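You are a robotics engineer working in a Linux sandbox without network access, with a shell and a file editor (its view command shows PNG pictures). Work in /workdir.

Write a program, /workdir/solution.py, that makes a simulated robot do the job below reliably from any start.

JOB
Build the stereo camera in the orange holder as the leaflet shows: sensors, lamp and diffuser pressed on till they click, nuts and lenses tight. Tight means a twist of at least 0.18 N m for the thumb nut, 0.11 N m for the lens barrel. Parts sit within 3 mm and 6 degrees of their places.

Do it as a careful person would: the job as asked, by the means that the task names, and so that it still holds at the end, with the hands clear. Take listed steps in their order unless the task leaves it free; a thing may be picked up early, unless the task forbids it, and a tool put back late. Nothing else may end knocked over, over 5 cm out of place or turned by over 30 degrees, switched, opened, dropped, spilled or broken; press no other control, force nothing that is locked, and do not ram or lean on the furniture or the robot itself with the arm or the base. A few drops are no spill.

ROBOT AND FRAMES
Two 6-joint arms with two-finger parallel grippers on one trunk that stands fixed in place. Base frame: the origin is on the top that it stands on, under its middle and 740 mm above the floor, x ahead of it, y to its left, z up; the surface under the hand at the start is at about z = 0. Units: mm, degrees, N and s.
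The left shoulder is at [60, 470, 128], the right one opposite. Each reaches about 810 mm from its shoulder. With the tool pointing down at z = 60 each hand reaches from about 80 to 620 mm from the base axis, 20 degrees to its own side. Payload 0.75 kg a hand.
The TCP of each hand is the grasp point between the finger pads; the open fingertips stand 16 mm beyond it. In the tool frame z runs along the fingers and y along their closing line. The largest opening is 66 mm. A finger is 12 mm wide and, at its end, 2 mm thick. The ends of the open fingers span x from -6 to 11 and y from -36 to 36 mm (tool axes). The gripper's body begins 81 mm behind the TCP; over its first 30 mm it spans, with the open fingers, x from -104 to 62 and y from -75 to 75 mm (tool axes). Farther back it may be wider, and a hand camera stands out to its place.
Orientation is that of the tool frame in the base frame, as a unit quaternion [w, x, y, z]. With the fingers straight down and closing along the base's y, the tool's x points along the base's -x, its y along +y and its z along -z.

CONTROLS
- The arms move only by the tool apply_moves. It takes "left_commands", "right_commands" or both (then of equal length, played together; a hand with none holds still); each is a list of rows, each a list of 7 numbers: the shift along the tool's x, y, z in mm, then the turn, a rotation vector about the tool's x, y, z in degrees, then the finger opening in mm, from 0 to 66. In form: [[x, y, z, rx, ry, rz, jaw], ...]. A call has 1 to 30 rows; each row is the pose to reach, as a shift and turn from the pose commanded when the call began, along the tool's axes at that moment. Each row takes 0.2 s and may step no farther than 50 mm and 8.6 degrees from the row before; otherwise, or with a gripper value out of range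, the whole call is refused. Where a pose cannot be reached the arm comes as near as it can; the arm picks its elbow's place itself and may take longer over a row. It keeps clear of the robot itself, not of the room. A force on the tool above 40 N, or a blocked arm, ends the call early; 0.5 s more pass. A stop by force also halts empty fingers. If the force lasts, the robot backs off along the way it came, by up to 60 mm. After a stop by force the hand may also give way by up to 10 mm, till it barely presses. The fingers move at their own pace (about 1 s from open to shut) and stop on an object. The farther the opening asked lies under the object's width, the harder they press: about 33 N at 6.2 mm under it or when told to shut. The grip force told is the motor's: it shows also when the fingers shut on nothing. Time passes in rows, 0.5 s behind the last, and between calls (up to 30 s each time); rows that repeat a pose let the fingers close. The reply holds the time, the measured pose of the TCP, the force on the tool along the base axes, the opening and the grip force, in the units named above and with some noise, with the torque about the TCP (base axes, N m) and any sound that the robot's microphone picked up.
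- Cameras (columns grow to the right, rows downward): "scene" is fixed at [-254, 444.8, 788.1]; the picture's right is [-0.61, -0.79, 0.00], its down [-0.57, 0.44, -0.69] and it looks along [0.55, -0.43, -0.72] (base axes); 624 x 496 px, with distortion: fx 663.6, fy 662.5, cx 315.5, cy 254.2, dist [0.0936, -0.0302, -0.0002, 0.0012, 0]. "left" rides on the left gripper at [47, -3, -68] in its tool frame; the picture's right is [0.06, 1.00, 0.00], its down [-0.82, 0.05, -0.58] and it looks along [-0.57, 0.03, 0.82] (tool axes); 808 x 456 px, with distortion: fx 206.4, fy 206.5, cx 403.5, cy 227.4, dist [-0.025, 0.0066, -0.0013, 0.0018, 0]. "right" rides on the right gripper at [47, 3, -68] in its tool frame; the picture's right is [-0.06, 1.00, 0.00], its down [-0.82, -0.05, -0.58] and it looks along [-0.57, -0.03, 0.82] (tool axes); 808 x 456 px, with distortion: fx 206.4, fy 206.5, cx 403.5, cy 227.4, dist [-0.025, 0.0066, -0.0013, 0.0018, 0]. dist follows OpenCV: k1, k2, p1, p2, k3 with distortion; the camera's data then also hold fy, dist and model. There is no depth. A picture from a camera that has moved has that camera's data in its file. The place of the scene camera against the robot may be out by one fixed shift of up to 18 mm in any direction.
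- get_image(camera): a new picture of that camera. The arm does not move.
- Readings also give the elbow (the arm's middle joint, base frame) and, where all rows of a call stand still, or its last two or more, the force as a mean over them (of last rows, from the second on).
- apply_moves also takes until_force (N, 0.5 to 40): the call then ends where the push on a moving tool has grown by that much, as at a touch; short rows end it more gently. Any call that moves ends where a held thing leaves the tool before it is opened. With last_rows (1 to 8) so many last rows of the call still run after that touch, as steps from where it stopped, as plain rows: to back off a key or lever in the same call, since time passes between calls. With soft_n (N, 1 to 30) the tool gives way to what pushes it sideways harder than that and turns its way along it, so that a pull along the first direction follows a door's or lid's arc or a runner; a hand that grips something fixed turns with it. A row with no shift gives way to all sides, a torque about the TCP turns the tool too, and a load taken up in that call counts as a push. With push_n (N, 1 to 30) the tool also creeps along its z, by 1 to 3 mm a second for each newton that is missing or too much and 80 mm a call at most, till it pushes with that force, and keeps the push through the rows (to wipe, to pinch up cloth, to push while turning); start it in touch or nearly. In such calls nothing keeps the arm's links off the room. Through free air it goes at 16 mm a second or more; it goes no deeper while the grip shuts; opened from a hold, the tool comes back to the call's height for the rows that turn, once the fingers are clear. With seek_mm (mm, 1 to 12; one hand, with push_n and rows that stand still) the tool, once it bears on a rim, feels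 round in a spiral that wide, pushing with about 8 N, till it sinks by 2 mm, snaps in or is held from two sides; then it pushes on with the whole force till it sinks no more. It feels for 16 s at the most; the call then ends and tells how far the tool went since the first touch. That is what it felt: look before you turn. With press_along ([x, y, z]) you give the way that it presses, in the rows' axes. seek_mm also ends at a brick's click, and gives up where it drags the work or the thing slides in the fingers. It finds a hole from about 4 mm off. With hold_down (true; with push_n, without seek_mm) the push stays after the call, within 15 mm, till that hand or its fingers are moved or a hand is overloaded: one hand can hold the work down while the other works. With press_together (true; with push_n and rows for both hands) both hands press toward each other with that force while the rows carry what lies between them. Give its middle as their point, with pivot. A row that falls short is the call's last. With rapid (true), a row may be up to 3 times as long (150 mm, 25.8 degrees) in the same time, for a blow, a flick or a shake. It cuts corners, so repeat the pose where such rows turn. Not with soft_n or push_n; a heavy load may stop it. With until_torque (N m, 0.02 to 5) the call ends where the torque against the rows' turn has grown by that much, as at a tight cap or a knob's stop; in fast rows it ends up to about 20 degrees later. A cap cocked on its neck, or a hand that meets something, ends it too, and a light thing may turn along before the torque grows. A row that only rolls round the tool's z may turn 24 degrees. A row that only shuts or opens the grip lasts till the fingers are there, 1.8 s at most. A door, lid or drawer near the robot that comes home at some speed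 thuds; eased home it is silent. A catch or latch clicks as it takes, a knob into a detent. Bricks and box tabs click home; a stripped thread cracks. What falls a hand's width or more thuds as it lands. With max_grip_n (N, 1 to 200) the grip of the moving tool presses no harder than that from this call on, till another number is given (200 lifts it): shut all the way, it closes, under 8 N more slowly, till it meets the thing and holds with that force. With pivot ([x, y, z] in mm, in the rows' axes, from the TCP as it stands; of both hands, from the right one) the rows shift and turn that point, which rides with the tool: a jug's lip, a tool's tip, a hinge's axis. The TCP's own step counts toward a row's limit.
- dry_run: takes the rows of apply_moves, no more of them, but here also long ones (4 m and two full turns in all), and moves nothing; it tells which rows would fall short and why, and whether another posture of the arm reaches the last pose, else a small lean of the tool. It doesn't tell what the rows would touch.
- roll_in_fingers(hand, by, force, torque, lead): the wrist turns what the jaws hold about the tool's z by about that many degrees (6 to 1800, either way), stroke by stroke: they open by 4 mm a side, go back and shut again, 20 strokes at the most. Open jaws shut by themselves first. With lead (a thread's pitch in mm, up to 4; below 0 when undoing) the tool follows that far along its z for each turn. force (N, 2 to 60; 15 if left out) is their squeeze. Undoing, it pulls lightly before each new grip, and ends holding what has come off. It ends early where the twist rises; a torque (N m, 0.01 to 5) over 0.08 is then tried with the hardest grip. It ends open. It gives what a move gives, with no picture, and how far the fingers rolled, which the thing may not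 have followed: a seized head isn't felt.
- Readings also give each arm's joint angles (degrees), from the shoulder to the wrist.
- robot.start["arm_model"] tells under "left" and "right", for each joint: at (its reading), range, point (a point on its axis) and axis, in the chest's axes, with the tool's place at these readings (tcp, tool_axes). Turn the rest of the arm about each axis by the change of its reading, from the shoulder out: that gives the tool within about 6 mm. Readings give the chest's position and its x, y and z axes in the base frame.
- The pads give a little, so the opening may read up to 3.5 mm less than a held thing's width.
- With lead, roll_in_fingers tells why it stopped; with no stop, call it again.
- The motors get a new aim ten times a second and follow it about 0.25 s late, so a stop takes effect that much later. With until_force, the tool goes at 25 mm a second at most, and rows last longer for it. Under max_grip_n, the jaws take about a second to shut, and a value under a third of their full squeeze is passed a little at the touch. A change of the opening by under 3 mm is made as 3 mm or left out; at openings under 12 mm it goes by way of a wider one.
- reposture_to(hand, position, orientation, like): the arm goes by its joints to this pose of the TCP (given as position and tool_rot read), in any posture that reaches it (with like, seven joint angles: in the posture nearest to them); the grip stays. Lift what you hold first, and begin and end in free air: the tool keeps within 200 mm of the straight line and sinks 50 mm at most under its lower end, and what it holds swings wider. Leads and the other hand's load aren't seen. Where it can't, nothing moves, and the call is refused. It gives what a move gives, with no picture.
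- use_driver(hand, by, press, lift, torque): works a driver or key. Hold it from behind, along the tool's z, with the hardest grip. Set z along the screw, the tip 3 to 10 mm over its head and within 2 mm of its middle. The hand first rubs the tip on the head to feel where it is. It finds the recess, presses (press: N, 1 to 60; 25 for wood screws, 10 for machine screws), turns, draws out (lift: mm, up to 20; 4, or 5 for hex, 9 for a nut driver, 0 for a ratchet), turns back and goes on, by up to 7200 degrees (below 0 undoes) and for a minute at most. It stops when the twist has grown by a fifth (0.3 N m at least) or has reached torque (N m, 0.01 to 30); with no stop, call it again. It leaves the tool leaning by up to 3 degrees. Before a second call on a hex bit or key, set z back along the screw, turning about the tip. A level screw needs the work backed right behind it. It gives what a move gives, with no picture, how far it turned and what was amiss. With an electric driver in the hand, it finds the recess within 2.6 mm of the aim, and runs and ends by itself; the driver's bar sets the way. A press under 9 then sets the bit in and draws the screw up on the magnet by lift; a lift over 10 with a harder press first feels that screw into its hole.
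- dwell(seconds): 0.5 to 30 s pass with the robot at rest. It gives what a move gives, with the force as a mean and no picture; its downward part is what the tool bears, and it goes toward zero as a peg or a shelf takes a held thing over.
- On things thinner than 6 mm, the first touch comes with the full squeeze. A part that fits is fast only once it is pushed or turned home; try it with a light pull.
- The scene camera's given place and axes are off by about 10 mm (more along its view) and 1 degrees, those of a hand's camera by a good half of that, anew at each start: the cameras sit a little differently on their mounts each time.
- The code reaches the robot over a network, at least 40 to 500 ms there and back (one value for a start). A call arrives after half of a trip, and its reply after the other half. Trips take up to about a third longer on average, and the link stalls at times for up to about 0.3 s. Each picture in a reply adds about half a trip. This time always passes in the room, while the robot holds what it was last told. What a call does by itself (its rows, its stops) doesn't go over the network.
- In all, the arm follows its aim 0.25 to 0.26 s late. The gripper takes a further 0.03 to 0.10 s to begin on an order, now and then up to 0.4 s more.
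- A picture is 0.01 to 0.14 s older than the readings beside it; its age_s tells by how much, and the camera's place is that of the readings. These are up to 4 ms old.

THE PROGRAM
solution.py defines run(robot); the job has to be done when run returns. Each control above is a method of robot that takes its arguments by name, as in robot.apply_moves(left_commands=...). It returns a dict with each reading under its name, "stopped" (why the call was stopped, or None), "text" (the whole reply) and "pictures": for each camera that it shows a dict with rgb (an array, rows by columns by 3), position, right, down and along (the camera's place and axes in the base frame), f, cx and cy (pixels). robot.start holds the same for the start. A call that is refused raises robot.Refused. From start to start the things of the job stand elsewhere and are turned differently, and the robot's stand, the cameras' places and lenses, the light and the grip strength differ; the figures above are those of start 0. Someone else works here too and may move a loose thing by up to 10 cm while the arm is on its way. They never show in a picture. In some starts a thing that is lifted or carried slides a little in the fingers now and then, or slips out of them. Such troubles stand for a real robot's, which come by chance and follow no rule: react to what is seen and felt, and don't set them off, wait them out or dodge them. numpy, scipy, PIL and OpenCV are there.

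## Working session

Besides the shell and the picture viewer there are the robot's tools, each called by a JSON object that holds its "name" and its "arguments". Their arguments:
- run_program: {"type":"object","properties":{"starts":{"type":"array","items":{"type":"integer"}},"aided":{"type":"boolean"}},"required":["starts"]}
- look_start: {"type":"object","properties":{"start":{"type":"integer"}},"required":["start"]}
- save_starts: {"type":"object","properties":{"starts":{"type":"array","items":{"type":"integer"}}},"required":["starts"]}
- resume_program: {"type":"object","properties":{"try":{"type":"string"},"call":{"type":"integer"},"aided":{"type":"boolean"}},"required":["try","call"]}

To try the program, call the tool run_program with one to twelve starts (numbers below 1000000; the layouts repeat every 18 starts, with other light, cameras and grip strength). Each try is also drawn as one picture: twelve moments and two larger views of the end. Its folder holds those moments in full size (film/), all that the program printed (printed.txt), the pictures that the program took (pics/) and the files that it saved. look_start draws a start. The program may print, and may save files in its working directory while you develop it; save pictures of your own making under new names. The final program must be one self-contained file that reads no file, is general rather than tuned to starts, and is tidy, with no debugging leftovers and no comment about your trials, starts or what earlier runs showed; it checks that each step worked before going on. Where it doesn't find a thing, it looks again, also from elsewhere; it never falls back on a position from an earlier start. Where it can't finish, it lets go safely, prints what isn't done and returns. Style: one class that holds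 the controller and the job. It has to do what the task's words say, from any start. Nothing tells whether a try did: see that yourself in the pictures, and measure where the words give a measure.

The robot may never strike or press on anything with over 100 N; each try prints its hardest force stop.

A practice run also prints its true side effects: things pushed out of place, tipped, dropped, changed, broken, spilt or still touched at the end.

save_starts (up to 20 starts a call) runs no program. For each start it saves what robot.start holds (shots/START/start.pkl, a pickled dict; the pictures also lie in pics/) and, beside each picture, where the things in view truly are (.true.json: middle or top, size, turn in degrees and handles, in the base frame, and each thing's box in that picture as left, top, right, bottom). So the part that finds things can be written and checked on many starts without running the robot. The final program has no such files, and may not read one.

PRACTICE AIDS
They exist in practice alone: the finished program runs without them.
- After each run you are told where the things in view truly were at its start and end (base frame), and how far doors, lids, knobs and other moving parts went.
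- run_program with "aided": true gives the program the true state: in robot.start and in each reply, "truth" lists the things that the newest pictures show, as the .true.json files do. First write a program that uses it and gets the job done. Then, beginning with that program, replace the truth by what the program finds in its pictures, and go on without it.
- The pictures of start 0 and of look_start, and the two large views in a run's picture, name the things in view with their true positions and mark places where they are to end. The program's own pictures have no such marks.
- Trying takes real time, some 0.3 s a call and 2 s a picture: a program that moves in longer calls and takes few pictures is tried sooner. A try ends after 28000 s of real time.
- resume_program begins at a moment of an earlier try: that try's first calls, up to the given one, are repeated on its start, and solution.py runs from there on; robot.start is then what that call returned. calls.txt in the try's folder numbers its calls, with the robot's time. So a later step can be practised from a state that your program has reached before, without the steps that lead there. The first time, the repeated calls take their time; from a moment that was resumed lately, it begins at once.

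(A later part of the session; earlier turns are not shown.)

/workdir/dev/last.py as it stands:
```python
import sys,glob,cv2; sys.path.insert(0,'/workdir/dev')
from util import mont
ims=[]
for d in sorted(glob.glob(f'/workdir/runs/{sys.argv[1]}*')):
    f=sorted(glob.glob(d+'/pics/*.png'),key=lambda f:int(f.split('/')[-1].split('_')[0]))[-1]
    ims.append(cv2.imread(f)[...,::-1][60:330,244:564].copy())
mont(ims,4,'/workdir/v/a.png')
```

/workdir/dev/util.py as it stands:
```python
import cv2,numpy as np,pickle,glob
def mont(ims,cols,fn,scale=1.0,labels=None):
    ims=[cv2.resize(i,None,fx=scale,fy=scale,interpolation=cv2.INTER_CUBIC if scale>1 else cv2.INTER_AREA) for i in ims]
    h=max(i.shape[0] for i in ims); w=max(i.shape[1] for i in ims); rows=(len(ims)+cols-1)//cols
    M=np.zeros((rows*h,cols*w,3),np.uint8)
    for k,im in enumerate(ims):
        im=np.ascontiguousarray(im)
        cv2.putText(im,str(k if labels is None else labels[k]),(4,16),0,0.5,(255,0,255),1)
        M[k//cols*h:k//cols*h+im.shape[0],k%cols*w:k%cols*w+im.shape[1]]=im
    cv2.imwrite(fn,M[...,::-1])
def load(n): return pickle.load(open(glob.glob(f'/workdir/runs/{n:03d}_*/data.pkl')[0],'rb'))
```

```bash
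cd /workdir; sed -n 1370,1880p solution.py
```

```text
    def easiest(self, arm, part, grip, grasps, least_room):
        """Of tool poses that hold a part, the one that is clearest and easiest for the arm; None if none will do."""
        obstacles, options = self.obstacles([part]), []
        hull = np.vstack([hand_points(min(grip.width + grip.gap, 66)), hand_points(grip.width - grip.slack)])
        for grasp in grasps:
            room = clearance(obstacles, mapped(grasp, hull))
            joints = self.joints_for(arm, grasp) if room > least_room else None
            lifted = None if joints is None else self.joints_for(arm, raised(grasp, part.kind.size[2] + 15))
            if lifted is not None and shoulder_room(arm.chain, joints) > 0:
                rolling = 0.03 * abs(joints[5] - arm.joints[5]) + 0.02 * abs(joints[5])
                straining = 0.3 * (180 - tilt_of(grasp)) + 0.3 * max(45 - lifted[2], 0)
                options.append((min(room, shoulder_room(arm.chain, joints), 20) - rolling - straining, grasp))
        return max(options, key=lambda option: option[0])[1] if options else None

    def choose_grasp(self, arm, part, grip, pose, least_room=1.0):
        """The best tool pose for a grip on a part that has the pose, or None if the arm has none."""
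        ground = ground_of(part.kind, pose)
        grasps = [ground @ upright(grip.x, 0, grip.tips + 0.1 * abs(lean), yaw) @ leaning(lean)
                  @ pointing_down(yaw=side) @ upright(-PAD_X, 0, -TIP)
                  for yaw, lean, side in itertools.product(grip.yaws, grip.leans, (0, 180))]
        return self.easiest(arm, part, grip, grasps, least_room)

    def grips_to_install(self, part):
        pose = self.pose(part)
        return [] if tipping_of(pose) or is_perched(part.kind, pose) else [GRIPS[part.kind.name]]

    def grips_to_move(self, part):
        """The grips by which a loose part can be moved, the best first.

        A small part that has tipped is taken aslant, so that it can be set down nearer to standing, and a
        long one by its upper edge. A small one that is perched is taken round its middle, however it lies.
        """
        grip, tipping = GRIPS[part.kind.name], tipping_of(self.pose(part))
        if is_perched(part.kind, self.pose(part)) and not is_long(part.kind):
            return [Grip(part.kind.size[2] / 2 - depth, 22, yaws, gap=part.kind.size[0] - 3, slack=13)
                    for yaws in ((0, 90), ALL_ROUND) for depth in (7, 4, 1)]
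        if not tipping:
            return [grip._replace(leans=LEANS), *SPARE_GRIPS.get(part.kind.name, [])]
        if is_long(part.kind):
            return [Grip(33, part.kind.size[2], (90,), x=(tipping - 90) / 4, gap=38)]
        middle = mapped(lying(part.kind, tipping), np.array([0, 0, part.kind.size[2] / 2]))
        yaws = (0,) if tipping < 150 else range(0, 360, part.kind.period or 15)
        return [Grip(max(middle[2] - 7, 2.8), grip.width, yaws, (lean,)) for lean in (MOST_LEAN, 32, 20, 0, -20)]

    def pick(self, arm, part, grip):
        """Takes up a part that was just measured. Tells whether the hand holds it."""
        grasp = self.choose_grasp(arm, part, grip, self.pose(part))
        if grasp is None:
            return False
        on_part, rise = inv(self.pose(part)) @ grasp, part.kind.size[2] + 12 if part.kind is not BOARD else 25
        on_edge = is_on_edge(part.kind, self.pose(part))
        arm.grip, arm.jaw, wanted = grip, min(grip.width + grip.gap, 66), [] if on_edge or grip.slack > 5 else [part]
        if not self.travel(arm, raised(grasp, rise)) or not self.look(arm, wanted, least=0.48):
            return False
        grasp = self.pose(part) @ on_part
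        self.nudge(arm, raised(grasp, rise), across=1.5, up=5, yaw=2, tries=2)
        self.glide(arm, raised(grasp, 0.5), pace=6)
        if (self.nudge(arm, grasp, across=1.0, up=1.3, yaw=1.5, tries=3)
                or self.nudge(arm, grasp, across=1.8, up=2.3, yaw=3)):
            self.set_jaw(arm, 0)
        if not -grip.slack < arm.width - grip.width < grip.slack - 2:
            self.let_go(arm)
            return False
        if on_edge:
            pinched = ground_of(part.kind, self.pose(part)) @ upright(grip.x) @ lying(part.kind, 90)
            self.put_on(part, None, pinched, STANDING_DOUBT)
            on_part = inv(pinched) @ grasp
        hold, planned = self.hold_of(arm, part), inv(on_part)
        pitch = turn_vector(hold[:3, :3] @ on_part[:3, :3])[1]
        hold = as_pose([hold[0, 3], planned[1, 3], hold[2, 3], 0, pitch, 0]) @ frame(planned[:3, :3])
        self.put_on(part, arm.tool, hold, HELD_DOUBT)
        self.fallen = None
        self.glide(arm, self.above(arm, self.pose(arm.tool), max(60, grasp[2, 3] + 30)), pace=8)
        return self.check_hold(arm, part)

    def hold_of(self, arm, part):
        return inv(self.pose(arm.tool)) @ self.pose(part)

    def holds(self, arm):
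        """Whether the fingers are still shut on the part that they took."""
        return arm.width > max(arm.grip.width - arm.grip.slack - 3.5, 1)

    def check_hold(self, arm, part):
        """Measures how a part lies in the fingers, anew if it has slid. Tells whether it is still held."""
        if not self.holds(arm):
            return False
        view = self.picture(arm)
        if self.look(arm, [part], view, least=0.7):
            return True
        hold, needed = self.hold_of(arm, part), max(part.support + 0.05, 0.45)
        pitches = (0, 7, -7, 15, -15) if is_long(part.kind) else (0, 7, -7)
        guesses = [(-0.003 * k, upright(z=slide + TIP) @ leaning(pitch) @ upright(z=-TIP) @ hold)
                   for k, (slide, pitch) in enumerate(itertools.product((0, 5, -4), pitches))]
        if self.try_guesses(arm, view, part, guesses, SLID_DOUBT) < needed:
            self.put_on(part, arm.tool, hold, HELD_DOUBT)
        self.look(arm, [part], view, least=0.4)
        if norm(pose_gap(self.hold_of(arm, part), hold) / [3, 3, 3, 6, 6, 6]) > 1:
            print(f"A {part.kind.name} slid in the fingers.")
        return True

    def let_go(self, arm):
        """Opens the fingers and draws them straight up."""
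        self.set_jaw(arm, min(arm.grip.width + arm.grip.gap - 1, 66))
        here = self.pose(arm.tool)
        self.glide(arm, self.above(arm, here, max(here[2, 3] + 35, 90)), pace=8)

    # -------------------------------------------------------------------------- setting a part on

    def seat_for(self, arm, part, carrier, spot, attitude=np.eye(4)):
        """How the held part is best turned on a spot of its carrier; None if the arm can't set it there."""
        hold, place = self.hold_of(arm, part), self.pose(carrier) @ spot
        grasps = [place @ upright(yaw=yaw) @ attitude @ inv(hold) for yaw in range(0, 360, part.kind.period or 15)]
        grasp = self.easiest(arm, part, arm.grip, grasps, -1.5)
        return None if grasp is None else spot @ inv(place) @ grasp @ hold

    def goal_for(self, job, rise):
        """The tool's pose at which the held part is right over its seat."""
        return raised(self.pose(job.carrier) @ job.seat, rise) @ inv(self.hold_of(job.arm, job.part))

    def misfit(self, job):
        """The part's pose as seen from its seat."""
        return inv(self.pose(job.carrier) @ job.seat) @ self.pose(job.part)

    def height_over(self, job):
        """How far the higher end of the part is over its seat."""
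        pose = self.misfit(job)
        return pose[2, 3] + abs(pose[2, 0]) * min(job.part.kind.size[0] / 2, STUD_X)

    def bear_down(self, arm, force):
        """Pushes straight down with the force, then eases off. Gives the force that was read."""
        joints = arm.joints + stickiness(arm.chain, arm.joints) * SINKING
        shares = [*np.arange(3, force, 4), force, force, force]
        whole = self.send(arm, in_rows(arm.aim, [self.bearing_down(arm, joints, share) for share in shares]))
        felt = self.reply[arm.hand + "_wrist_force"][2] if whole else np.inf
        self.send(arm, in_rows(arm.aim, [self.bearing_down(arm, arm.joints, 1)]))
        self.stir()
        return felt

    def wiggle_down(self, arm, pose, twisting):
        """Lowers the tool to a pose and circles it there from the wrist, so that what has caught slips in."""
        start, goal = arm.joints, self.joints_for(arm, pose)
        if goal is None:
            return
        lead = stickiness(arm.chain, goal) * SINKING
        path = [start + (goal - start) * k / 7 + lead for k in range(1, 8)]
        for k, size in enumerate(WIGGLE):
            circling = np.array([0, 0, 0, np.cos(1.15 * k), np.sin(1.15 * k), twisting * 0.7 * np.sin(1.7 * k)])
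            path.append(goal + lead * [0, 1, 1, 0, 0, 0] + size * circling)
        self.send(arm, in_rows(arm.aim, [self.aim_for(arm, joints) for joints in path]))
        self.stir()

    def lower(self, job):
        """Brings the held part over its seat and down into its guides, trying round about if it catches on them."""
        arm, part, entry, clicks = job.arm, job.part, job.step.entry, self.clicks
        for _ in SEARCH:
            aimed = job._replace(seat=upright(*SEARCH[self.misses % len(SEARCH)]) @ job.seat)
            self.glide(arm, self.goal_for(aimed, entry + 5), pace=5)
            if not self.check_hold(arm, part) or tilt_of(self.goal_for(job, 0)) < 166:
                return False
            self.nudge(arm, self.goal_for(aimed, entry + 4.5), across=0.55, up=2.5,
                       yaw=0.35 if is_long(part.kind) else 1.5, tries=3)
            self.wiggle_down(arm, self.goal_for(aimed, max(entry - 10, job.step.catch - 2.5)), is_long(part.kind))
            held = self.check_hold(arm, part)
            if self.clicks > clicks or held and self.height_over(job) < max(entry - 4, (entry + job.step.catch) / 2):
                return True
            self.misses += 1
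        return False

    def free_spots(self, part, arms):
        """Clear places on the table at which each of the arms can hold the part, the nearest first."""
        length, width, _ = part.kind.size
        body = np.array([[x * length, y * width, 4] for x in np.linspace(-0.5, 0.5, 13) for y in (-0.5, 0, 0.5)])
        obstacles, yaws, spots = self.obstacles([part]), range(0, 180, 30) if is_long(part.kind) else [0], []
        for x, y, yaw in itertools.product(range(60, 440, 15), range(-300, 301, 15), yaws):
            spot = upright(x, y, 0, yaw)
            stretch = max(radius_of(arm.chain, spot) for arm in arms)
            room = clearance(obstacles, mapped(spot, body)) if 300 < stretch < 575 and norm([x, y]) > 165 else 0
            if room > 6:
                spots.append((stretch - 2 * min(room, 30), spot))
        for _, spot in sorted(spots, key=lambda entry: entry[0]):
            if all(self.choose_grasp(arm, part, GRIPS[part.kind.name], spot, 2.5) is not None for arm in arms):
                yield spot

    def put_down(self, arm, *spots):
        """Stands what the hand holds on the table: on a given spot, or else on one that both arms reach if it can."""
        part = self.held_by(arm)
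        hold = self.hold_of(arm, part)
        attitudes = [pointing_down() @ leaning(lean) @ hold for lean in range(-MOST_LEAN, MOST_LEAN + 1)]
        on_edge = is_on_edge(part.kind, attitudes[MOST_LEAN])
        attitude = attitudes[MOST_LEAN] if on_edge else min(attitudes, key=tilt_of)
        attitude = resting(part.kind, attitude) if tilt_of(attitude) > 5 else np.eye(4)
        if on_edge:
            attitude = upright(*attitude[:2, 2] * part.kind.size[1] / 2) @ attitude
        for spot in itertools.chain(spots, self.free_spots(part, self.arms), self.free_spots(part, [arm])):
            job = Job(arm, part, None, self.seat_for(arm, part, None, spot, attitude), None)
            if job.seat is not None and self.travel(arm, self.goal_for(job, 35)) or not self.holds(arm):
                break
        else:
            return
        self.check_hold(arm, part)
        if self.holds(arm):
            self.glide(arm, self.goal_for(job, -1.5), pace=4)
            self.bear_down(arm, 4)
            if on_edge:
                return self.push_over(arm, part, spot)
        self.leave_behind(arm)

    def push_over(self, arm, part, spot):
        """Opens the fingers and, with one of them, tips a long part from its side onto the spot next to it."""
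        sweep = -self.pose(part)[:2, 2] * (arm.grip.gap / 2 + 22)
        self.put_on(part, None, spot, STANDING_DOUBT)
        self.set_jaw(arm, arm.grip.width + arm.grip.gap - 1)
        self.glide(arm, upright(*sweep) @ self.pose(arm.tool), pace=3)
        self.let_go(arm)

    def leave_behind(self, arm):
        """Lets go of a part, or of where it was, and takes it to rest on the table below."""
        part = self.held_by(arm)
        place = self.pose(part)
        yaw = bearing(place[:2, 2]) if tipping_of(place) else yaw_of(place)
        below = upright(*place[:2, 3], 0, yaw) @ lying(part.kind, tipping_of(place))
        if self.holds(arm):
            self.put_on(part, None, below, STANDING_DOUBT)
        else:
            print(f"A {part.kind.name} slipped out of the fingers.")
            self.mislay(part, below)
        self.let_go(arm)

    # ----------------------------------------------------------------------------- fixing a part

    def lay(self, job):
        """Takes a part that is in its guides down to its seat, easing it where it jams. Tells whether it got there."""
        arm = job.arm
        for tolerance in (2.5, 3.2, 4):
            self.glide(arm, self.goal_for(job, -1), pace=3)
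            self.bear_down(arm, 4)
            if not self.check_hold(arm, job.part):
                return False
            height = self.height_over(job)
            if height < tolerance:
                return True
            eased = self.goal_for(job, min(height + 3, job.step.entry - 2))
            self.glide(arm, eased, pace=3)
            self.nudge(arm, eased, up=2.5, tries=3)
            self.wiggle_down(arm, self.goal_for(job, max(height - 8, -2)), True)
        return False

    def press(self, job, clicks):
        """Presses a part that is on its plug, ever harder, till it clicks. Tells whether it did."""
        for force in (5, 9, 12, 15, 18):
            if self.clicks > clicks or self.bear_down(job.arm, force) > 33:
                break
        self.check_hold(job.arm, job.part)
        return self.clicks > clicks

    def level(self, job):
        """Presses with the shut fingers on top of a part that went on askew, so that it sits flat."""
        arm, part = job.arm, job.part
        top = mapped(self.pose(job.carrier) @ job.seat, np.array([0, 0, part.kind.size[2] + 1]))
        touch = pointing_down(*top, yaw_of(self.pose(arm.tool))) @ upright(-PAD_X, 0, -TIP)
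        self.set_jaw(arm, 0)
        self.glide(arm, raised(touch, 6), pace=5)
        if self.nudge(arm, raised(touch, 6), across=1.2, up=2.5, yaw=5):
            self.glide(arm, raised(touch, -1.5), pace=2)
            self.bear_down(arm, 9)
        self.glide(arm, raised(touch, 12), pace=4)
        self.let_go(arm)
        self.attach(part, job.carrier, job.seat, RELEASED_DOUBT)
        self.look(arm)

    def roll(self, arm, angle, pace=22, **options):
        """Rolls the wrist clockwise by the angle. Tells whether it went all the way."""
        count = int(abs(angle) / pace) + 1
        return self.send(arm, [arm.aim @ upright(yaw=angle * k / count) for k in range(1, count + 1)], **options)

    def room_to_roll(self, arm):
        """How far the wrist is from the end of a clockwise stroke."""
        return STROKE + arm.joints[5] * arm.chain.axes[5, 2]

    def in_line(self, job):
        """The tool's pose, at its present yaw, in which its axis is that of a part on its thread."""
        axis, rise = self.pose(job.carrier) @ job.seat, np.clip(self.misfit(job)[2, 3], 0, job.step.entry)
        return axis @ pointing_down(0, 0, rise + job.arm.grip.tips + TIP, yaw_of(inv(axis) @ self.pose(job.arm.tool)))

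    def grip_anew(self, job, room, looking):
        """Opens, rolls back till there is the room to roll, and grips a part on its thread in line with it."""
        arm, part = job.arm, job.part
        self.set_jaw(arm, arm.grip.width + 10)
        if arm.adrift:
            self.regain_aim(arm)
        if tilt_of(self.pose(arm.tool)) < 177:
            self.glide(arm, self.in_line(job), pace=4)
        self.roll(arm, min(self.room_to_roll(arm) - room, 0))
        if looking:
            self.stir()
            self.doubt[part.slot[2], part.slot[2]] += 0.6 ** 2
            self.look(arm)
        self.nudge(arm, self.in_line(job), across=1.3, up=2.0, yaw=5, tries=3)
        self.set_jaw(arm, 0)
        return abs(arm.width - arm.grip.width) < 3.5

    def run_down(self, job):
        """One stroke. Gives the angle turned and whether the part still turned freely."""
        room = self.room_to_roll(job.arm)
        free = self.roll(job.arm, room, until_torque=0.1)
        angle = room - self.room_to_roll(job.arm)
        job.part.base = raised(job.part.base, -min(PITCH * angle / 360, max(self.misfit(job)[2, 3], 0)))
        return angle, free

    def tighten(self, job):
        """Twists a part slowly till it withstands more than is asked, and a little on. Tells whether it did."""
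        tight = not self.roll(job.arm, 36, pace=2.5, until_torque=1.1 * job.step.twist)
        if tight:
            self.roll(job.arm, 10, pace=3)
        return tight

    def screw(self, job):
        """Turns a part that sits on its thread down, stroke by stroke.

        Tells whether it ends "tight", "spinning" without taking hold, or "unproven". A part that binds
        while it is still high is turned back and started anew.
        """
        arm, step = job.arm, job.step
        self.bear_down(arm, 3)
        self.attach(job.part, job.carrier, raised(job.seat, step.catch), THREAD_DOUBT)
        needed, turned, free = 360 * step.catch / PITCH, 0.0, True
        for stroke in range(int(needed / STROKE) + 8):
            room, looking = 2 * STROKE if free else 60, stroke % 3 == 0 or not free
            if not (self.grip_anew(job, room, looking) or self.grip_anew(job, room, True)):
                break
            high = self.misfit(job)[2, 3] > 0.6 * step.catch
            if free:
                if stroke == 0 or high and turned > 0.6 * needed:
                    self.bear_down(arm, 3)
                angle, free = self.run_down(job)
                turned += angle
                if free and turned > needed + 1500:
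                    return "spinning"
            elif high and turned < 0.7 * needed:
                self.roll(arm, -90)
                free = True
            elif self.tighten(job):
                return "tight"
            else:
                free = turned < 0.9 * needed
        return "unproven"

    # ------------------------------------------------------------------------------- the whole job

    def search(self, kind):
        """Looks over the table from more and more places till a part of the kind turns up.

        One that is nowhere on the table is taken to have fallen on the holder.
        """
        missed = next((place for name, place in reversed(self.decoys) if name == kind.name), np.zeros(3))
        for arm in sorted(self.arms, key=lambda arm: norm(arm.chain.points[0] - missed)):
            stops = [self.side_pose(arm, *stop) for stop in OVERVIEW + SECOND_LOOKS]
            for stop in sorted(stops, key=lambda stop: norm(stop[:3, 3] - missed)):
                if self.loose(kind):
                    return
                self.make_room(arm)
                if self.travel(arm, stop):
                    self.take_stock(chart_of(self.picture(arm), self.pose(arm.camera)))
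        if not self.loose(kind):
            self.decoys.clear()
            lost = next(part for part in self.parts if part.kind is kind and part.carrier is None)
            self.mislay(lost, self.pose(self.holder))

    def loose(self, kind):
        return [part for part in self.parts if part.kind is kind and part.carrier is None and part.base is not None]

    def first_grip(self, arm, part, grips):
        """The first of the grips by which the arm can take a loose part, or None."""
        return next((grip for grip in grips if self.choose_grasp(arm, part, grip, self.pose(part)) is not None), None)

    def fetch(self, arm, part, grips_for):
        """Measures a loose part and takes it by the first of its grips that will do. Tells whether it did."""
        self.make_room(arm)
        arm.jaw = 66
        self.orient(arm)
        grip = self.inspect(arm, part) and self.first_grip(arm, part, grips_for(part))
        return bool(grip) and self.pick(arm, part, grip)

    def bring_near(self, part):
        """Moves a part to where both arms can take it straight from above, and toward standing if it has tipped."""
        arms = sorted(self.arms, key=lambda arm: radius_of(arm.chain, self.pose(part)))
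        able = (arm for grip in self.grips_to_move(part) for arm in arms if self.first_grip(arm, part, [grip]))
        arm = next(able, arms[0])
        if self.fetch(arm, part, self.grips_to_move):
            self.put_down(arm)

    def is_seated(self, job):
        """Whether the last look showed the part in its place."""
        misfit = self.misfit(job)
        return job.part.support > 0.35 and norm(misfit[:2, 3]) < 3 and self.height_over(job) < 3 and tilt_of(misfit) < 6

    def is_askew(self, job):
        misfit = self.misfit(job)
        return tilt_of(misfit) > 2 or norm(misfit[:3, 3]) > 1.1

    def release(self, job):
        """Lets go of a part on its seat. Tells whether it is then seen to stay there."""
        arm, part = job.arm, job.part
        self.stir()
        self.attach(part, job.carrier, job.seat @ self.misfit(job), RELEASED_DOUBT)
        self.let_go(arm)
        self.look(arm)
        for _ in range(3):
            if job.step.fixing == "click" and self.is_askew(job):
                self.level(job)
        for height in (130, 170):
            goal = None if self.is_seated(job) else self.viewpoint(arm, self.pose(part), height, height - 110)
            if goal is not None and self.travel(arm, goal):
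                self.attach(part, job.carrier, job.seat, RELEASED_DOUBT)
                self.look(arm)
        if not self.is_seated(job):
            if job.step.fixing == "lay" or part.support <= 0.35:
                self.mislay(part, self.pose(part))
                return False
            self.faults.append(f"a {part.kind.name} is fixed on, but looks high or askew")
        self.attach(part, job.carrier, job.seat, PLAY.get(part.kind.name, SEATED_DOUBT))
        return True

    def take_off(self, arm, nut):
        """Lifts off a nut that is upside down, which only its thread shows, and lays it on its side."""
        self.put_on(nut, None, self.pose(nut) @ lying(NUT, 180), RELEASED_DOUBT)
        self.upset.add(NUT.name)
        grip = self.first_grip(arm, nut, self.grips_to_move(nut))
        if grip and self.pick(arm, nut, grip):
            self.put_down(arm)

    def install(self, arm, part, step, carrier, spot):
        """Takes the held part to its place and fixes it there. Tells whether it did.

        A part that has slid to the fingertips is set down again, to be taken anew.
        """
        if self.hold_of(arm, part)[2, 3] > TIP + arm.grip.tips + MOST_SLIDE:
            self.put_down(arm, upright(*self.pose(part)[:2, 3], 0, yaw_of(self.pose(part))))
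            return False
        job, clicks = Job(arm, part, carrier, self.seat_for(arm, part, carrier, spot), step), self.clicks
        if job.seat is None or not self.travel(arm, self.goal_for(job, step.entry + 25)):
            return False
        if not self.check_hold(arm, part) or not self.lower(job):
            return False
        if step.fixing != "screw":
            return (self.lay(job) if step.fixing == "lay" else self.press(job, clicks)) and self.release(job)
        outcome, seated = self.screw(job), self.release(job)
        if seated and outcome == "spinning" and part.kind is NUT:
            self.take_off(arm, part)
            return False
        if seated and outcome != "tight":
            self.faults.append(f"a {part.kind.name} is in place but did not prove tight")
        return seated

    def attempt(self, step, carrier, spot):
        """Finds a part for a step, and installs it or hands it on to the better arm. Tells whether it is installed."""
        self.empty_hands()
        self.search(step.kind)
        target = self.pose(carrier) @ spot
        parts = [part for part in self.loose(step.kind) if part is self.fallen] or self.loose(step.kind)
        options = [(arm, part, bool(self.first_grip(arm, part, self.grips_to_install(part))))
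                   for arm, part in itertools.product(self.arms, parts)
                   if self.choose_grasp(arm, part, GRIPS[step.kind.name], target) is not None]
        if not options:
            return False
        radii = [radius_of(arm.chain, target) for arm, *_ in options]
        arm, part, ready = options[np.argmin([max(radius, 500) + 0.01 * radius - 45 * option[2]
                                              for radius, option in zip(radii, options)])]
        if ready:
            return self.fetch(arm, part, self.grips_to_install) and self.install(arm, part, step, carrier, spot)
        self.bring_near(part)
        return False

    def carry_out(self, step, place):
        """Gets one part of a step into its place, trying anew after each mishap. Tells whether it did."""
        carrier, self.misses = next(node for node in [self.holder, *self.parts] if node.kind is step.onto), 0
        return any(self.attempt(step, carrier, upright(place, 0, step.height)) for _ in range(ATTEMPTS))

    def empty_hands(self):
        for arm in self.arms:
            if self.held_by(arm) and self.holds(arm):
                self.glide(arm, self.above(arm, self.pose(arm.tool), CLEAR_HEIGHT), pace=6)
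                self.put_down(arm)
            elif self.held_by(arm):
                self.leave_behind(arm)

    def stand_clear(self):
        self.empty_hands()
        for arm in self.arms:
            self.set_jaw(arm, max(arm.jaw, min(arm.width + 12, 66)))
            self.travel(arm, self.side_pose(arm, *PARKING))

    def build(self):
        """Does the leaflet's steps in their order, clears the hands away and says how it went."""
        left = [(step, place) for step in STEPS for place in step.places]
        try:
            if self.survey():
                while left and self.carry_out(*left[0]):
                    left.pop(0)
        except Exception as error:
            self.faults.append(f"the work was broken off ({error!r})")
        self.stand_clear()
        self.faults += [f"a {step.kind.name} is not in place" for step, _ in left]
        print("Not done: " + "; ".join(self.faults) + "." if self.faults else "The camera is built.")


def run(robot):
    CameraBuilder(robot).build()
```

{"name": "run_program", "arguments": {"starts": [174,175,176,177,178,179,180,181,182,183,184,185]}}

```text
start 174: the program ran to its end; ended at 992 s after 514 calls; force stops 0; side effects: none; picture: runs/061_start174/film.png
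truly, at the start (base frame, mm): camera housing middle [269.0, 44.0, 24.0], turned 96.0 degrees; camera board middle [391.0, 308.0, 8.0], turned 44.0 degrees; camera cover middle [555.0, -321.0, 15.0], turned -23.0 degrees; image sensor middle [473.0, 83.0, 7.0], turned -3.0 degrees; thumb nut middle [149.0, -57.0, 6.0], turned 167.0 degrees; lens barrel middle [461.0, -73.0, 14.0], turned -44.0 degrees; image sensor middle [161.0, 125.0, 7.0], turned -111.0 degrees; thumb nut middle [234.0, -440.0, 6.0], turned 152.0 degrees; lens barrel middle [178.0, -246.0, 14.0], turned -63.0 degrees; fill lamp middle [374.0, -326.0, 11.0], turned 55.0 degrees; lamp diffuser middle [386.0, -178.0, 8.0], turned 157.0 degrees; camera leaflet middle [612.0, 43.0, 133.0], turned -92.0 degrees
truly, at the end (base frame, mm): camera housing middle [390.0, -20.0, 32.0], turned 90.0 degrees; camera cover middle [390.0, -19.0, 36.0], turned 90.0 degrees; thumb nut middle [390.0, 62.0, 51.0], turned -179.0 degrees; lens barrel middle [390.0, -55.0, 59.0], turned -88.0 degrees; thumb nut middle [390.0, -102.0, 51.0], turned 157.0 degrees; lens barrel middle [390.0, 17.0, 59.0], turned -29.0 degrees; fill lamp middle [390.0, -19.0, 55.0], turned 114.0 degrees; lamp diffuser middle [390.0, -19.0, 69.0], turned 170.0 degrees
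The camera is built.

start 175: the program ran to its end; ended at 1110 s after 525 calls; force stops 0; side effects: none; picture: runs/061_start175/film.png
truly, at the start (base frame, mm): camera housing middle [477.0, 365.0, 24.0], turned 36.0 degrees; camera board middle [153.0, 69.0, 8.0], turned 40.0 degrees; camera cover middle [344.0, -206.0, 15.0], turned 83.0 degrees; image sensor middle [106.0, 276.0, 7.0], turned -146.0 degrees; thumb nut middle [407.0, -353.0, 6.0], turned -169.0 degrees; lens barrel middle [80.0, -120.0, 14.0], turned 66.0 degrees; image sensor middle [180.0, 188.0, 7.0], turned -175.0 degrees; thumb nut middle [357.0, 7.0, 6.0], turned -80.0 degrees; lens barrel middle [423.0, -265.0, 14.0], turned 3.0 degrees; fill lamp middle [201.0, -275.0, 11.0], turned 72.0 degrees; lamp diffuser middle [202.0, -101.0, 8.0], turned 82.0 degrees; camera leaflet middle [529.0, 33.0, 133.0], turned -94.0 degrees
truly, at the end (base frame, mm): camera housing middle [290.0, 30.0, 32.0], turned -90.0 degrees; camera cover middle [291.0, 29.0, 36.0], turned 90.0 degrees; thumb nut middle [290.0, -52.0, 51.0], turned -135.0 degrees; lens barrel middle [291.0, -7.0, 59.0], turned 44.0 degrees; thumb nut middle [290.0, 112.0, 51.0], turned -108.0 degrees; lens barrel middle [291.0, 65.0, 59.0], turned -66.0 degrees; fill lamp middle [291.0, 29.0, 55.0], turned 27.0 degrees; lamp diffuser middle [291.0, 29.0, 69.0], turned 96.0 degrees
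A lens slid in the fingers.
The camera is built.

start 176: the program ran to its end; ended at 1076 s after 545 calls; force stops 0; side effects: none; picture: runs/061_start176/film.png
truly, at the start (base frame, mm): camera housing middle [45.0, 179.0, 24.0], turned -89.0 degrees; camera board middle [235.0, 359.0, 8.0], turned 16.0 degrees; camera cover middle [330.0, -23.0, 15.0], turned 97.0 degrees; image sensor middle [312.0, 108.0, 7.0], turned 134.0 degrees; thumb nut middle [268.0, -199.0, 6.0], turned -21.0 degrees; lens barrel middle [231.0, -475.0, 14.0], turned -95.0 degrees; image sensor middle [230.0, 189.0, 7.0], turned -45.0 degrees; thumb nut middle [178.0, -34.0, 6.0], turned -30.0 degrees; lens barrel middle [137.0, -355.0, 14.0], turned -50.0 degrees; lamp diffuser middle [343.0, -228.0, 8.0], turned -33.0 degrees; camera leaflet middle [489.0, -20.0, 133.0], turned -90.0 degrees
truly, at the end (base frame, mm): camera housing middle [240.0, -20.0, 32.0], turned -90.0 degrees; camera cover middle [240.0, -19.0, 36.0], turned 90.0 degrees; thumb nut middle [240.0, -102.0, 51.0], turned -29.0 degrees; lens barrel middle [240.0, 17.0, 59.0], turned -16.0 degrees; image sensor middle [240.0, 16.0, 33.0], turned -90.0 degrees; thumb nut middle [240.0, 62.0, 51.0], turned -110.0 degrees; lens barrel middle [240.0, -55.0, 59.0], turned -178.0 degrees; fill lamp middle [240.0, -19.0, 55.0], turned 5.0 degrees; lamp diffuser middle [240.0, -19.0, 69.0], turned -16.0 degrees
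A lens slipped out of the fingers.
A lens slid in the fingers.
The camera is built.

start 177: the program ran to its end; ended at 1121 s after 565 calls; force stops 0; side effects: none; picture: runs/061_start177/film.png
truly, at the start (base frame, mm): camera housing middle [-4.0, 281.0, 24.0], turned 67.0 degrees; camera board middle [208.0, 363.0, 8.0], turned 64.0 degrees; camera cover middle [485.0, -253.0, 15.0], turned -56.0 degrees; image sensor middle [347.0, 115.0, 7.0], turned -93.0 degrees; thumb nut middle [137.0, 71.0, 6.0], turned -170.0 degrees; lens barrel middle [126.0, -280.0, 14.0], turned 124.0 degrees; image sensor middle [474.0, 427.0, 7.0], turned 67.0 degrees; thumb nut middle [198.0, 74.0, 6.0], turned -119.0 degrees; lens barrel middle [374.0, -246.0, 14.0], turned 154.0 degrees; fill lamp middle [166.0, -9.0, 11.0], turned -106.0 degrees; lamp diffuser middle [329.0, -378.0, 8.0], turned -101.0 degrees; camera leaflet middle [502.0, 132.0, 133.0], turned -99.0 degrees
truly, at the end (base frame, mm): camera housing middle [290.0, 80.0, 32.0], turned 90.0 degrees; camera cover middle [291.0, 80.0, 36.0], turned -90.0 degrees; thumb nut middle [290.0, 162.0, 51.0], turned -103.0 degrees; lens barrel middle [291.0, 44.0, 59.0], turned 47.0 degrees; thumb nut middle [290.0, -2.0, 51.0], turned -142.0 degrees; lens barrel middle [291.0, 116.0, 59.0], turned 157.0 degrees; fill lamp middle [291.0, 79.0, 55.0], turned -93.0 degrees; lamp diffuser middle [291.0, 80.0, 69.0], turned -26.0 degrees; camera leaflet middle [502.0, 132.0, 133.0], turned -99.0 degrees
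A housing slid in the fingers.
A housing slid in the fingers.
A nut slid in the fingers.
A nut slid in the fingers.
The camera is built.

start 178: the program ran to its end; ended at 1099 s after 571 calls; force stops 0; side effects: none; picture: runs/061_start178/film.png
truly, at the start (base frame, mm): camera housing middle [200.0, 381.0, 24.0], turned 90.0 degrees; camera board middle [210.0, 78.0, 8.0], turned -14.0 degrees; camera cover middle [393.0, -333.0, 15.0], turned 58.0 degrees; image sensor middle [521.0, 381.0, 7.0], turned -133.0 degrees; thumb nut middle [454.0, 100.0, 6.0], turned -19.0 degrees; lens barrel middle [188.0, -44.0, 14.0], turned 133.0 degrees; image sensor middle [459.0, 367.0, 7.0], turned 5.0 degrees; thumb nut middle [248.0, -303.0, 6.0], turned 93.0 degrees; lens barrel middle [468.0, -19.0, 14.0], turned 162.0 degrees; fill lamp middle [309.0, -79.0, 11.0], turned 69.0 degrees; lamp diffuser middle [473.0, -144.0, 8.0], turned 145.0 degrees; camera leaflet middle [640.0, 34.0, 133.0], turned -91.0 degrees
truly, at the end (base frame, mm): camera housing middle [390.0, 30.0, 32.0], turned 90.0 degrees; camera cover middle [391.0, 29.0, 36.0], turned 90.0 degrees; thumb nut middle [390.0, 112.0, 51.0], turned -49.0 degrees; lens barrel middle [391.0, 65.0, 59.0], turned 66.0 degrees; thumb nut middle [390.0, -52.0, 51.0], turned 65.0 degrees; lens barrel middle [391.0, -7.0, 59.0], turned -147.0 degrees; fill lamp middle [391.0, 29.0, 55.0], turned 44.0 degrees; lamp diffuser middle [391.0, 29.0, 69.0], turned -150.0 degrees
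The camera is built.

start 179: the program ran to its end; ended at 1209 s after 529 calls; force stops 0; side effects: none; picture: runs/061_start179/film.png
truly, at the start (base frame, mm): camera housing middle [215.0, 257.0, 24.0], turned 147.0 degrees; camera board middle [374.0, 335.0, 8.0], turned 93.0 degrees; camera cover middle [596.0, -324.0, 15.0], turned -85.0 degrees; image sensor middle [253.0, 115.0, 7.0], turned -55.0 degrees; thumb nut middle [314.0, -81.0, 6.0], turned 106.0 degrees; lens barrel middle [475.0, -368.0, 14.0], turned 161.0 degrees; image sensor middle [443.0, 268.0, 7.0], turned 51.0 degrees; thumb nut middle [248.0, 2.0, 6.0], turned -44.0 degrees; lens barrel middle [446.0, -156.0, 14.0], turned 88.0 degrees; fill lamp middle [169.0, -24.0, 11.0], turned -122.0 degrees; lamp diffuser middle [100.0, -257.0, 8.0], turned -27.0 degrees; camera leaflet middle [617.0, 49.0, 133.0], turned -91.0 degrees
truly, at the end (base frame, mm): camera housing middle [390.0, 29.0, 32.0], turned 90.0 degrees; camera cover middle [391.0, 29.0, 36.0], turned -90.0 degrees; thumb nut middle [390.0, -53.0, 51.0], turned 25.0 degrees; lens barrel middle [391.0, -7.0, 59.0], turned 138.0 degrees; thumb nut middle [391.0, 111.0, 51.0], turned -46.0 degrees; lens barrel middle [391.0, 65.0, 59.0], turned 73.0 degrees; fill lamp middle [391.0, 29.0, 55.0], turned -119.0 degrees; lamp diffuser middle [391.0, 29.0, 69.0], turned -19.0 degrees
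A housing slid in the fingers.
A cover slipped out of the fingers.
The camera is built.

start 180: the program ran to its end; ended at 1044 s after 534 calls; force stops 0; side effects: none; picture: runs/061_start180/film.png
truly, at the start (base frame, mm): camera housing middle [131.0, 188.0, 24.0], turned -130.0 degrees; camera board middle [311.0, 212.0, 8.0], turned -56.0 degrees; camera cover middle [376.0, -245.0, 15.0], turned -85.0 degrees; image sensor middle [412.0, 130.0, 7.0], turned 37.0 degrees; thumb nut middle [227.0, -75.0, 6.0], turned -1.0 degrees; lens barrel middle [178.0, -365.0, 14.0], turned 51.0 degrees; image sensor middle [462.0, 266.0, 7.0], turned 33.0 degrees; thumb nut middle [228.0, -468.0, 6.0], turned -120.0 degrees; lens barrel middle [415.0, -78.0, 14.0], turned -175.0 degrees; fill lamp middle [462.0, -1.0, 11.0], turned 164.0 degrees; lamp diffuser middle [206.0, -128.0, 8.0], turned -179.0 degrees; camera leaflet middle [589.0, -20.0, 133.0], turned -90.0 degrees
truly, at the end (base frame, mm): camera housing middle [341.0, -19.0, 32.0], turned -90.0 degrees; camera cover middle [341.0, -19.0, 36.0], turned -90.0 degrees; thumb nut middle [341.0, 63.0, 51.0], turned -12.0 degrees; lens barrel middle [341.0, -55.0, 59.0], turned 72.0 degrees; thumb nut middle [341.0, -101.0, 51.0], turned -73.0 degrees; lens barrel middle [341.0, 17.0, 59.0], turned 158.0 degrees; fill lamp middle [341.0, -19.0, 55.0], turned -164.0 degrees; lamp diffuser middle [341.0, -19.0, 69.0], turned 172.0 degrees
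A lamp slid in the fingers.
The camera is built.

start 181: the program ran to its end; ended at 1085 s after 518 calls; force stops 0; side effects: none; picture: runs/061_start181/film.png
truly, at the start (base frame, mm): camera housing middle [47.0, 264.0, 24.0], turned -12.0 degrees; camera board middle [339.0, 405.0, 8.0], turned -62.0 degrees; camera cover middle [477.0, -189.0, 15.0], turned 112.0 degrees; image sensor middle [510.0, 521.0, 7.0], turned 117.0 degrees; thumb nut middle [275.0, 280.0, 6.0], turned 168.0 degrees; lens barrel middle [259.0, -265.0, 14.0], turned -164.0 degrees; image sensor middle [277.0, 192.0, 7.0], turned -141.0 degrees; thumb nut middle [247.0, 87.0, 6.0], turned -35.0 degrees; lens barrel middle [155.0, 132.0, 14.0], turned -11.0 degrees; fill lamp middle [237.0, -108.0, 11.0], turned -178.0 degrees; lamp diffuser middle [229.0, -26.0, 8.0], turned 26.0 degrees; camera leaflet middle [534.0, 234.0, 133.0], turned -94.0 degrees
truly, at the end (base frame, mm): camera housing middle [341.0, 130.0, 32.0], turned -90.0 degrees; camera cover middle [341.0, 129.0, 36.0], turned -90.0 degrees; thumb nut middle [341.0, 48.0, 51.0], turned 106.0 degrees; lens barrel middle [341.0, 93.0, 59.0], turned 168.0 degrees; thumb nut middle [341.0, 212.0, 51.0], turned -32.0 degrees; lens barrel middle [341.0, 165.0, 59.0], turned 27.0 degrees; fill lamp middle [341.0, 129.0, 55.0], turned 130.0 degrees; lamp diffuser middle [341.0, 129.0, 69.0], turned 47.0 degrees; camera leaflet middle [534.0, 234.0, 133.0], turned -94.0 degrees
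The camera is built.

start 182: the program ran to its end; ended at 1043 s after 553 calls; force stops 0; side effects: none; picture: runs/061_start182/film.png
truly, at the start (base frame, mm): camera housing middle [101.0, 276.0, 24.0], turned -92.0 degrees; camera board middle [448.0, 355.0, 8.0], turned 4.0 degrees; camera cover middle [403.0, -389.0, 15.0], turned 142.0 degrees; image sensor middle [259.0, 91.0, 7.0], turned -145.0 degrees; thumb nut middle [130.0, -203.0, 6.0], turned 159.0 degrees; lens barrel middle [172.0, -97.0, 14.0], turned -87.0 degrees; image sensor middle [374.0, 163.0, 7.0], turned 77.0 degrees; thumb nut middle [165.0, -152.0, 6.0], turned -119.0 degrees; lens barrel middle [251.0, 12.0, 14.0], turned 91.0 degrees; fill lamp middle [378.0, -214.0, 11.0], turned -160.0 degrees; lamp diffuser middle [268.0, -323.0, 8.0], turned -180.0 degrees; camera leaflet middle [571.0, -40.0, 133.0], turned -90.0 degrees
truly, at the end (base frame, mm): camera housing middle [340.0, -20.0, 32.0], turned -90.0 degrees; camera cover middle [340.0, -20.0, 36.0], turned -90.0 degrees; thumb nut middle [340.0, 62.0, 51.0], turned 138.0 degrees; lens barrel middle [340.0, 16.0, 59.0], turned -141.0 degrees; thumb nut middle [340.0, -102.0, 51.0], turned -169.0 degrees; lens barrel middle [340.0, -56.0, 59.0], turned 133.0 degrees; fill lamp middle [340.0, -20.0, 55.0], turned -99.0 degrees; lamp diffuser middle [340.0, -20.0, 69.0], turned -163.0 degrees
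A housing slid in the fingers.
A nut slid in the fingers.
A nut slid in the fingers.
The camera is built.

start 183: the program ran to its end; ended at 1186 s after 570 calls; force stops 0; side effects: none; picture: runs/061_start183/film.png
truly, at the start (base frame, mm): camera housing middle [200.0, 130.0, 24.0], turned 120.0 degrees; camera board middle [407.0, 347.0, 8.0], turned 76.0 degrees; camera cover middle [568.0, -343.0, 15.0], turned 161.0 degrees; image sensor middle [309.0, -12.0, 7.0], turned -111.0 degrees; thumb nut middle [195.0, -48.0, 6.0], turned 89.0 degrees; lens barrel middle [390.0, -172.0, 14.0], turned 3.0 degrees; image sensor middle [557.0, 274.0, 7.0], turned -71.0 degrees; thumb nut middle [332.0, -137.0, 6.0], turned -129.0 degrees; lens barrel middle [155.0, -314.0, 14.0], turned -89.0 degrees; fill lamp middle [315.0, -404.0, 11.0], turned 146.0 degrees; lamp diffuser middle [361.0, -287.0, 8.0], turned 33.0 degrees; camera leaflet middle [639.0, -20.0, 133.0], turned -90.0 degrees
truly, at the end (base frame, mm): camera housing middle [389.0, -21.0, 32.0], turned -90.0 degrees; camera cover middle [389.0, -21.0, 36.0], turned -90.0 degrees; thumb nut middle [389.0, 61.0, 51.0], turned 94.0 degrees; lens barrel middle [389.0, -57.0, 59.0], turned -58.0 degrees; thumb nut middle [389.0, -103.0, 51.0], turned -168.0 degrees; lens barrel middle [389.0, 15.0, 59.0], turned -134.0 degrees; fill lamp middle [389.0, -21.0, 55.0], turned -140.0 degrees; lamp diffuser middle [389.0, -21.0, 69.0], turned 47.0 degrees
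The camera is built.

start 184: the program ran to its end; ended at 1146 s after 554 calls; force stops 0; side effects: none; picture: runs/061_start184/film.png
truly, at the start (base frame, mm): camera housing middle [62.0, 276.0, 24.0], turned 69.0 degrees; camera board middle [333.0, 371.0, 8.0], turned -85.0 degrees; camera cover middle [404.0, -260.0, 15.0], turned 9.0 degrees; image sensor middle [239.0, 282.0, 7.0], turned -179.0 degrees; thumb nut middle [235.0, -301.0, 6.0], turned -45.0 degrees; lens barrel middle [183.0, -131.0, 14.0], turned -49.0 degrees; image sensor middle [400.0, 469.0, 7.0], turned -79.0 degrees; thumb nut middle [127.0, -80.0, 6.0], turned 73.0 degrees; lens barrel middle [175.0, 63.0, 14.0], turned -173.0 degrees; fill lamp middle [413.0, -12.0, 11.0], turned -101.0 degrees; lamp diffuser middle [357.0, -103.0, 8.0], turned 164.0 degrees; camera leaflet middle [543.0, 179.0, 133.0], turned -91.0 degrees
truly, at the end (base frame, mm): camera housing middle [290.0, 80.0, 32.0], turned 90.0 degrees; camera cover middle [291.0, 79.0, 36.0], turned -90.0 degrees; thumb nut middle [290.0, -2.0, 51.0], turned -37.0 degrees; lens barrel middle [291.0, 43.0, 59.0], turned -106.0 degrees; thumb nut middle [290.0, 162.0, 51.0], turned 84.0 degrees; lens barrel middle [290.0, 115.0, 59.0], turned 129.0 degrees; fill lamp middle [291.0, 79.0, 55.0], turned -146.0 degrees; lamp diffuser middle [291.0, 79.0, 69.0], turned -145.0 degrees; camera leaflet middle [543.0, 179.0, 133.0], turned -91.0 degrees
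A housing slid in the fingers.
A housing slid in the fingers.
The camera is built.

start 185: the program ran to its end; ended at 1527 s after 704 calls; force stops 0; side effects: none; picture: runs/061_start185/film.png
truly, at the start (base frame, mm): camera housing middle [180.0, 341.0, 24.0], turned -16.0 degrees; camera board middle [381.0, 1.0, 8.0], turned 101.0 degrees; camera cover middle [412.0, -238.0, 15.0], turned -86.0 degrees; image sensor middle [289.0, 192.0, 7.0], turned 72.0 degrees; thumb nut middle [270.0, -108.0, 6.0], turned 8.0 degrees; lens barrel middle [212.0, -400.0, 14.0], turned -58.0 degrees; image sensor middle [152.0, 216.0, 7.0], turned 106.0 degrees; thumb nut middle [329.0, -203.0, 6.0], turned 168.0 degrees; lens barrel middle [338.0, -132.0, 14.0], turned 22.0 degrees; fill lamp middle [252.0, -234.0, 11.0], turned -119.0 degrees; lamp diffuser middle [202.0, -329.0, 8.0], turned -99.0 degrees; camera leaflet middle [536.0, 140.0, 133.0], turned -90.0 degrees
truly, at the end (base frame, mm): camera housing middle [290.0, 30.0, 32.0], turned -90.0 degrees; camera cover middle [291.0, 30.0, 36.0], turned -90.0 degrees; thumb nut middle [290.0, -52.0, 51.0], turned 7.0 degrees; lens barrel middle [291.0, -6.0, 59.0], turned -43.0 degrees; thumb nut middle [290.0, 112.0, 51.0], turned -165.0 degrees; lens barrel middle [291.0, 66.0, 59.0], turned -15.0 degrees; fill lamp middle [291.0, 30.0, 55.0], turned -172.0 degrees; lamp diffuser middle [291.0, 30.0, 69.0], turned -58.0 degrees; camera leaflet middle [536.0, 140.0, 133.0], turned -90.0 degrees
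A housing slid in the fingers.
A housing slid in the fingers.
A housing slid in the fingers.
A nut slipped out of the fingers.
A nut slid in the fingers.
A nut slipped out of the fingers.
A lens slid in the fingers.
A lamp slid in the fingers.
A lamp slid in the fingers.
A lamp slid in the fingers.
The camera is built.
```

```bash
cd /workdir; cp solution.py dev/solution_q2.txt; rm -rf /tmp/src_q2; cp -r src /tmp/src_q2; python3 dev/last.py 061; ls v/a.png; cat runs/061_start185/printed.txt | tail -20
```

```text
v/a.png
A housing slid in the fingers.
A housing slid in the fingers.
A housing slid in the fingers.
A nut slipped out of the fingers.
A nut slid in the fingers.
A nut slipped out of the fingers.
A lens slid in the fingers.
A lamp slid in the fingers.
A lamp slid in the fingers.
A lamp slid in the fingers.
The camera is built.
```

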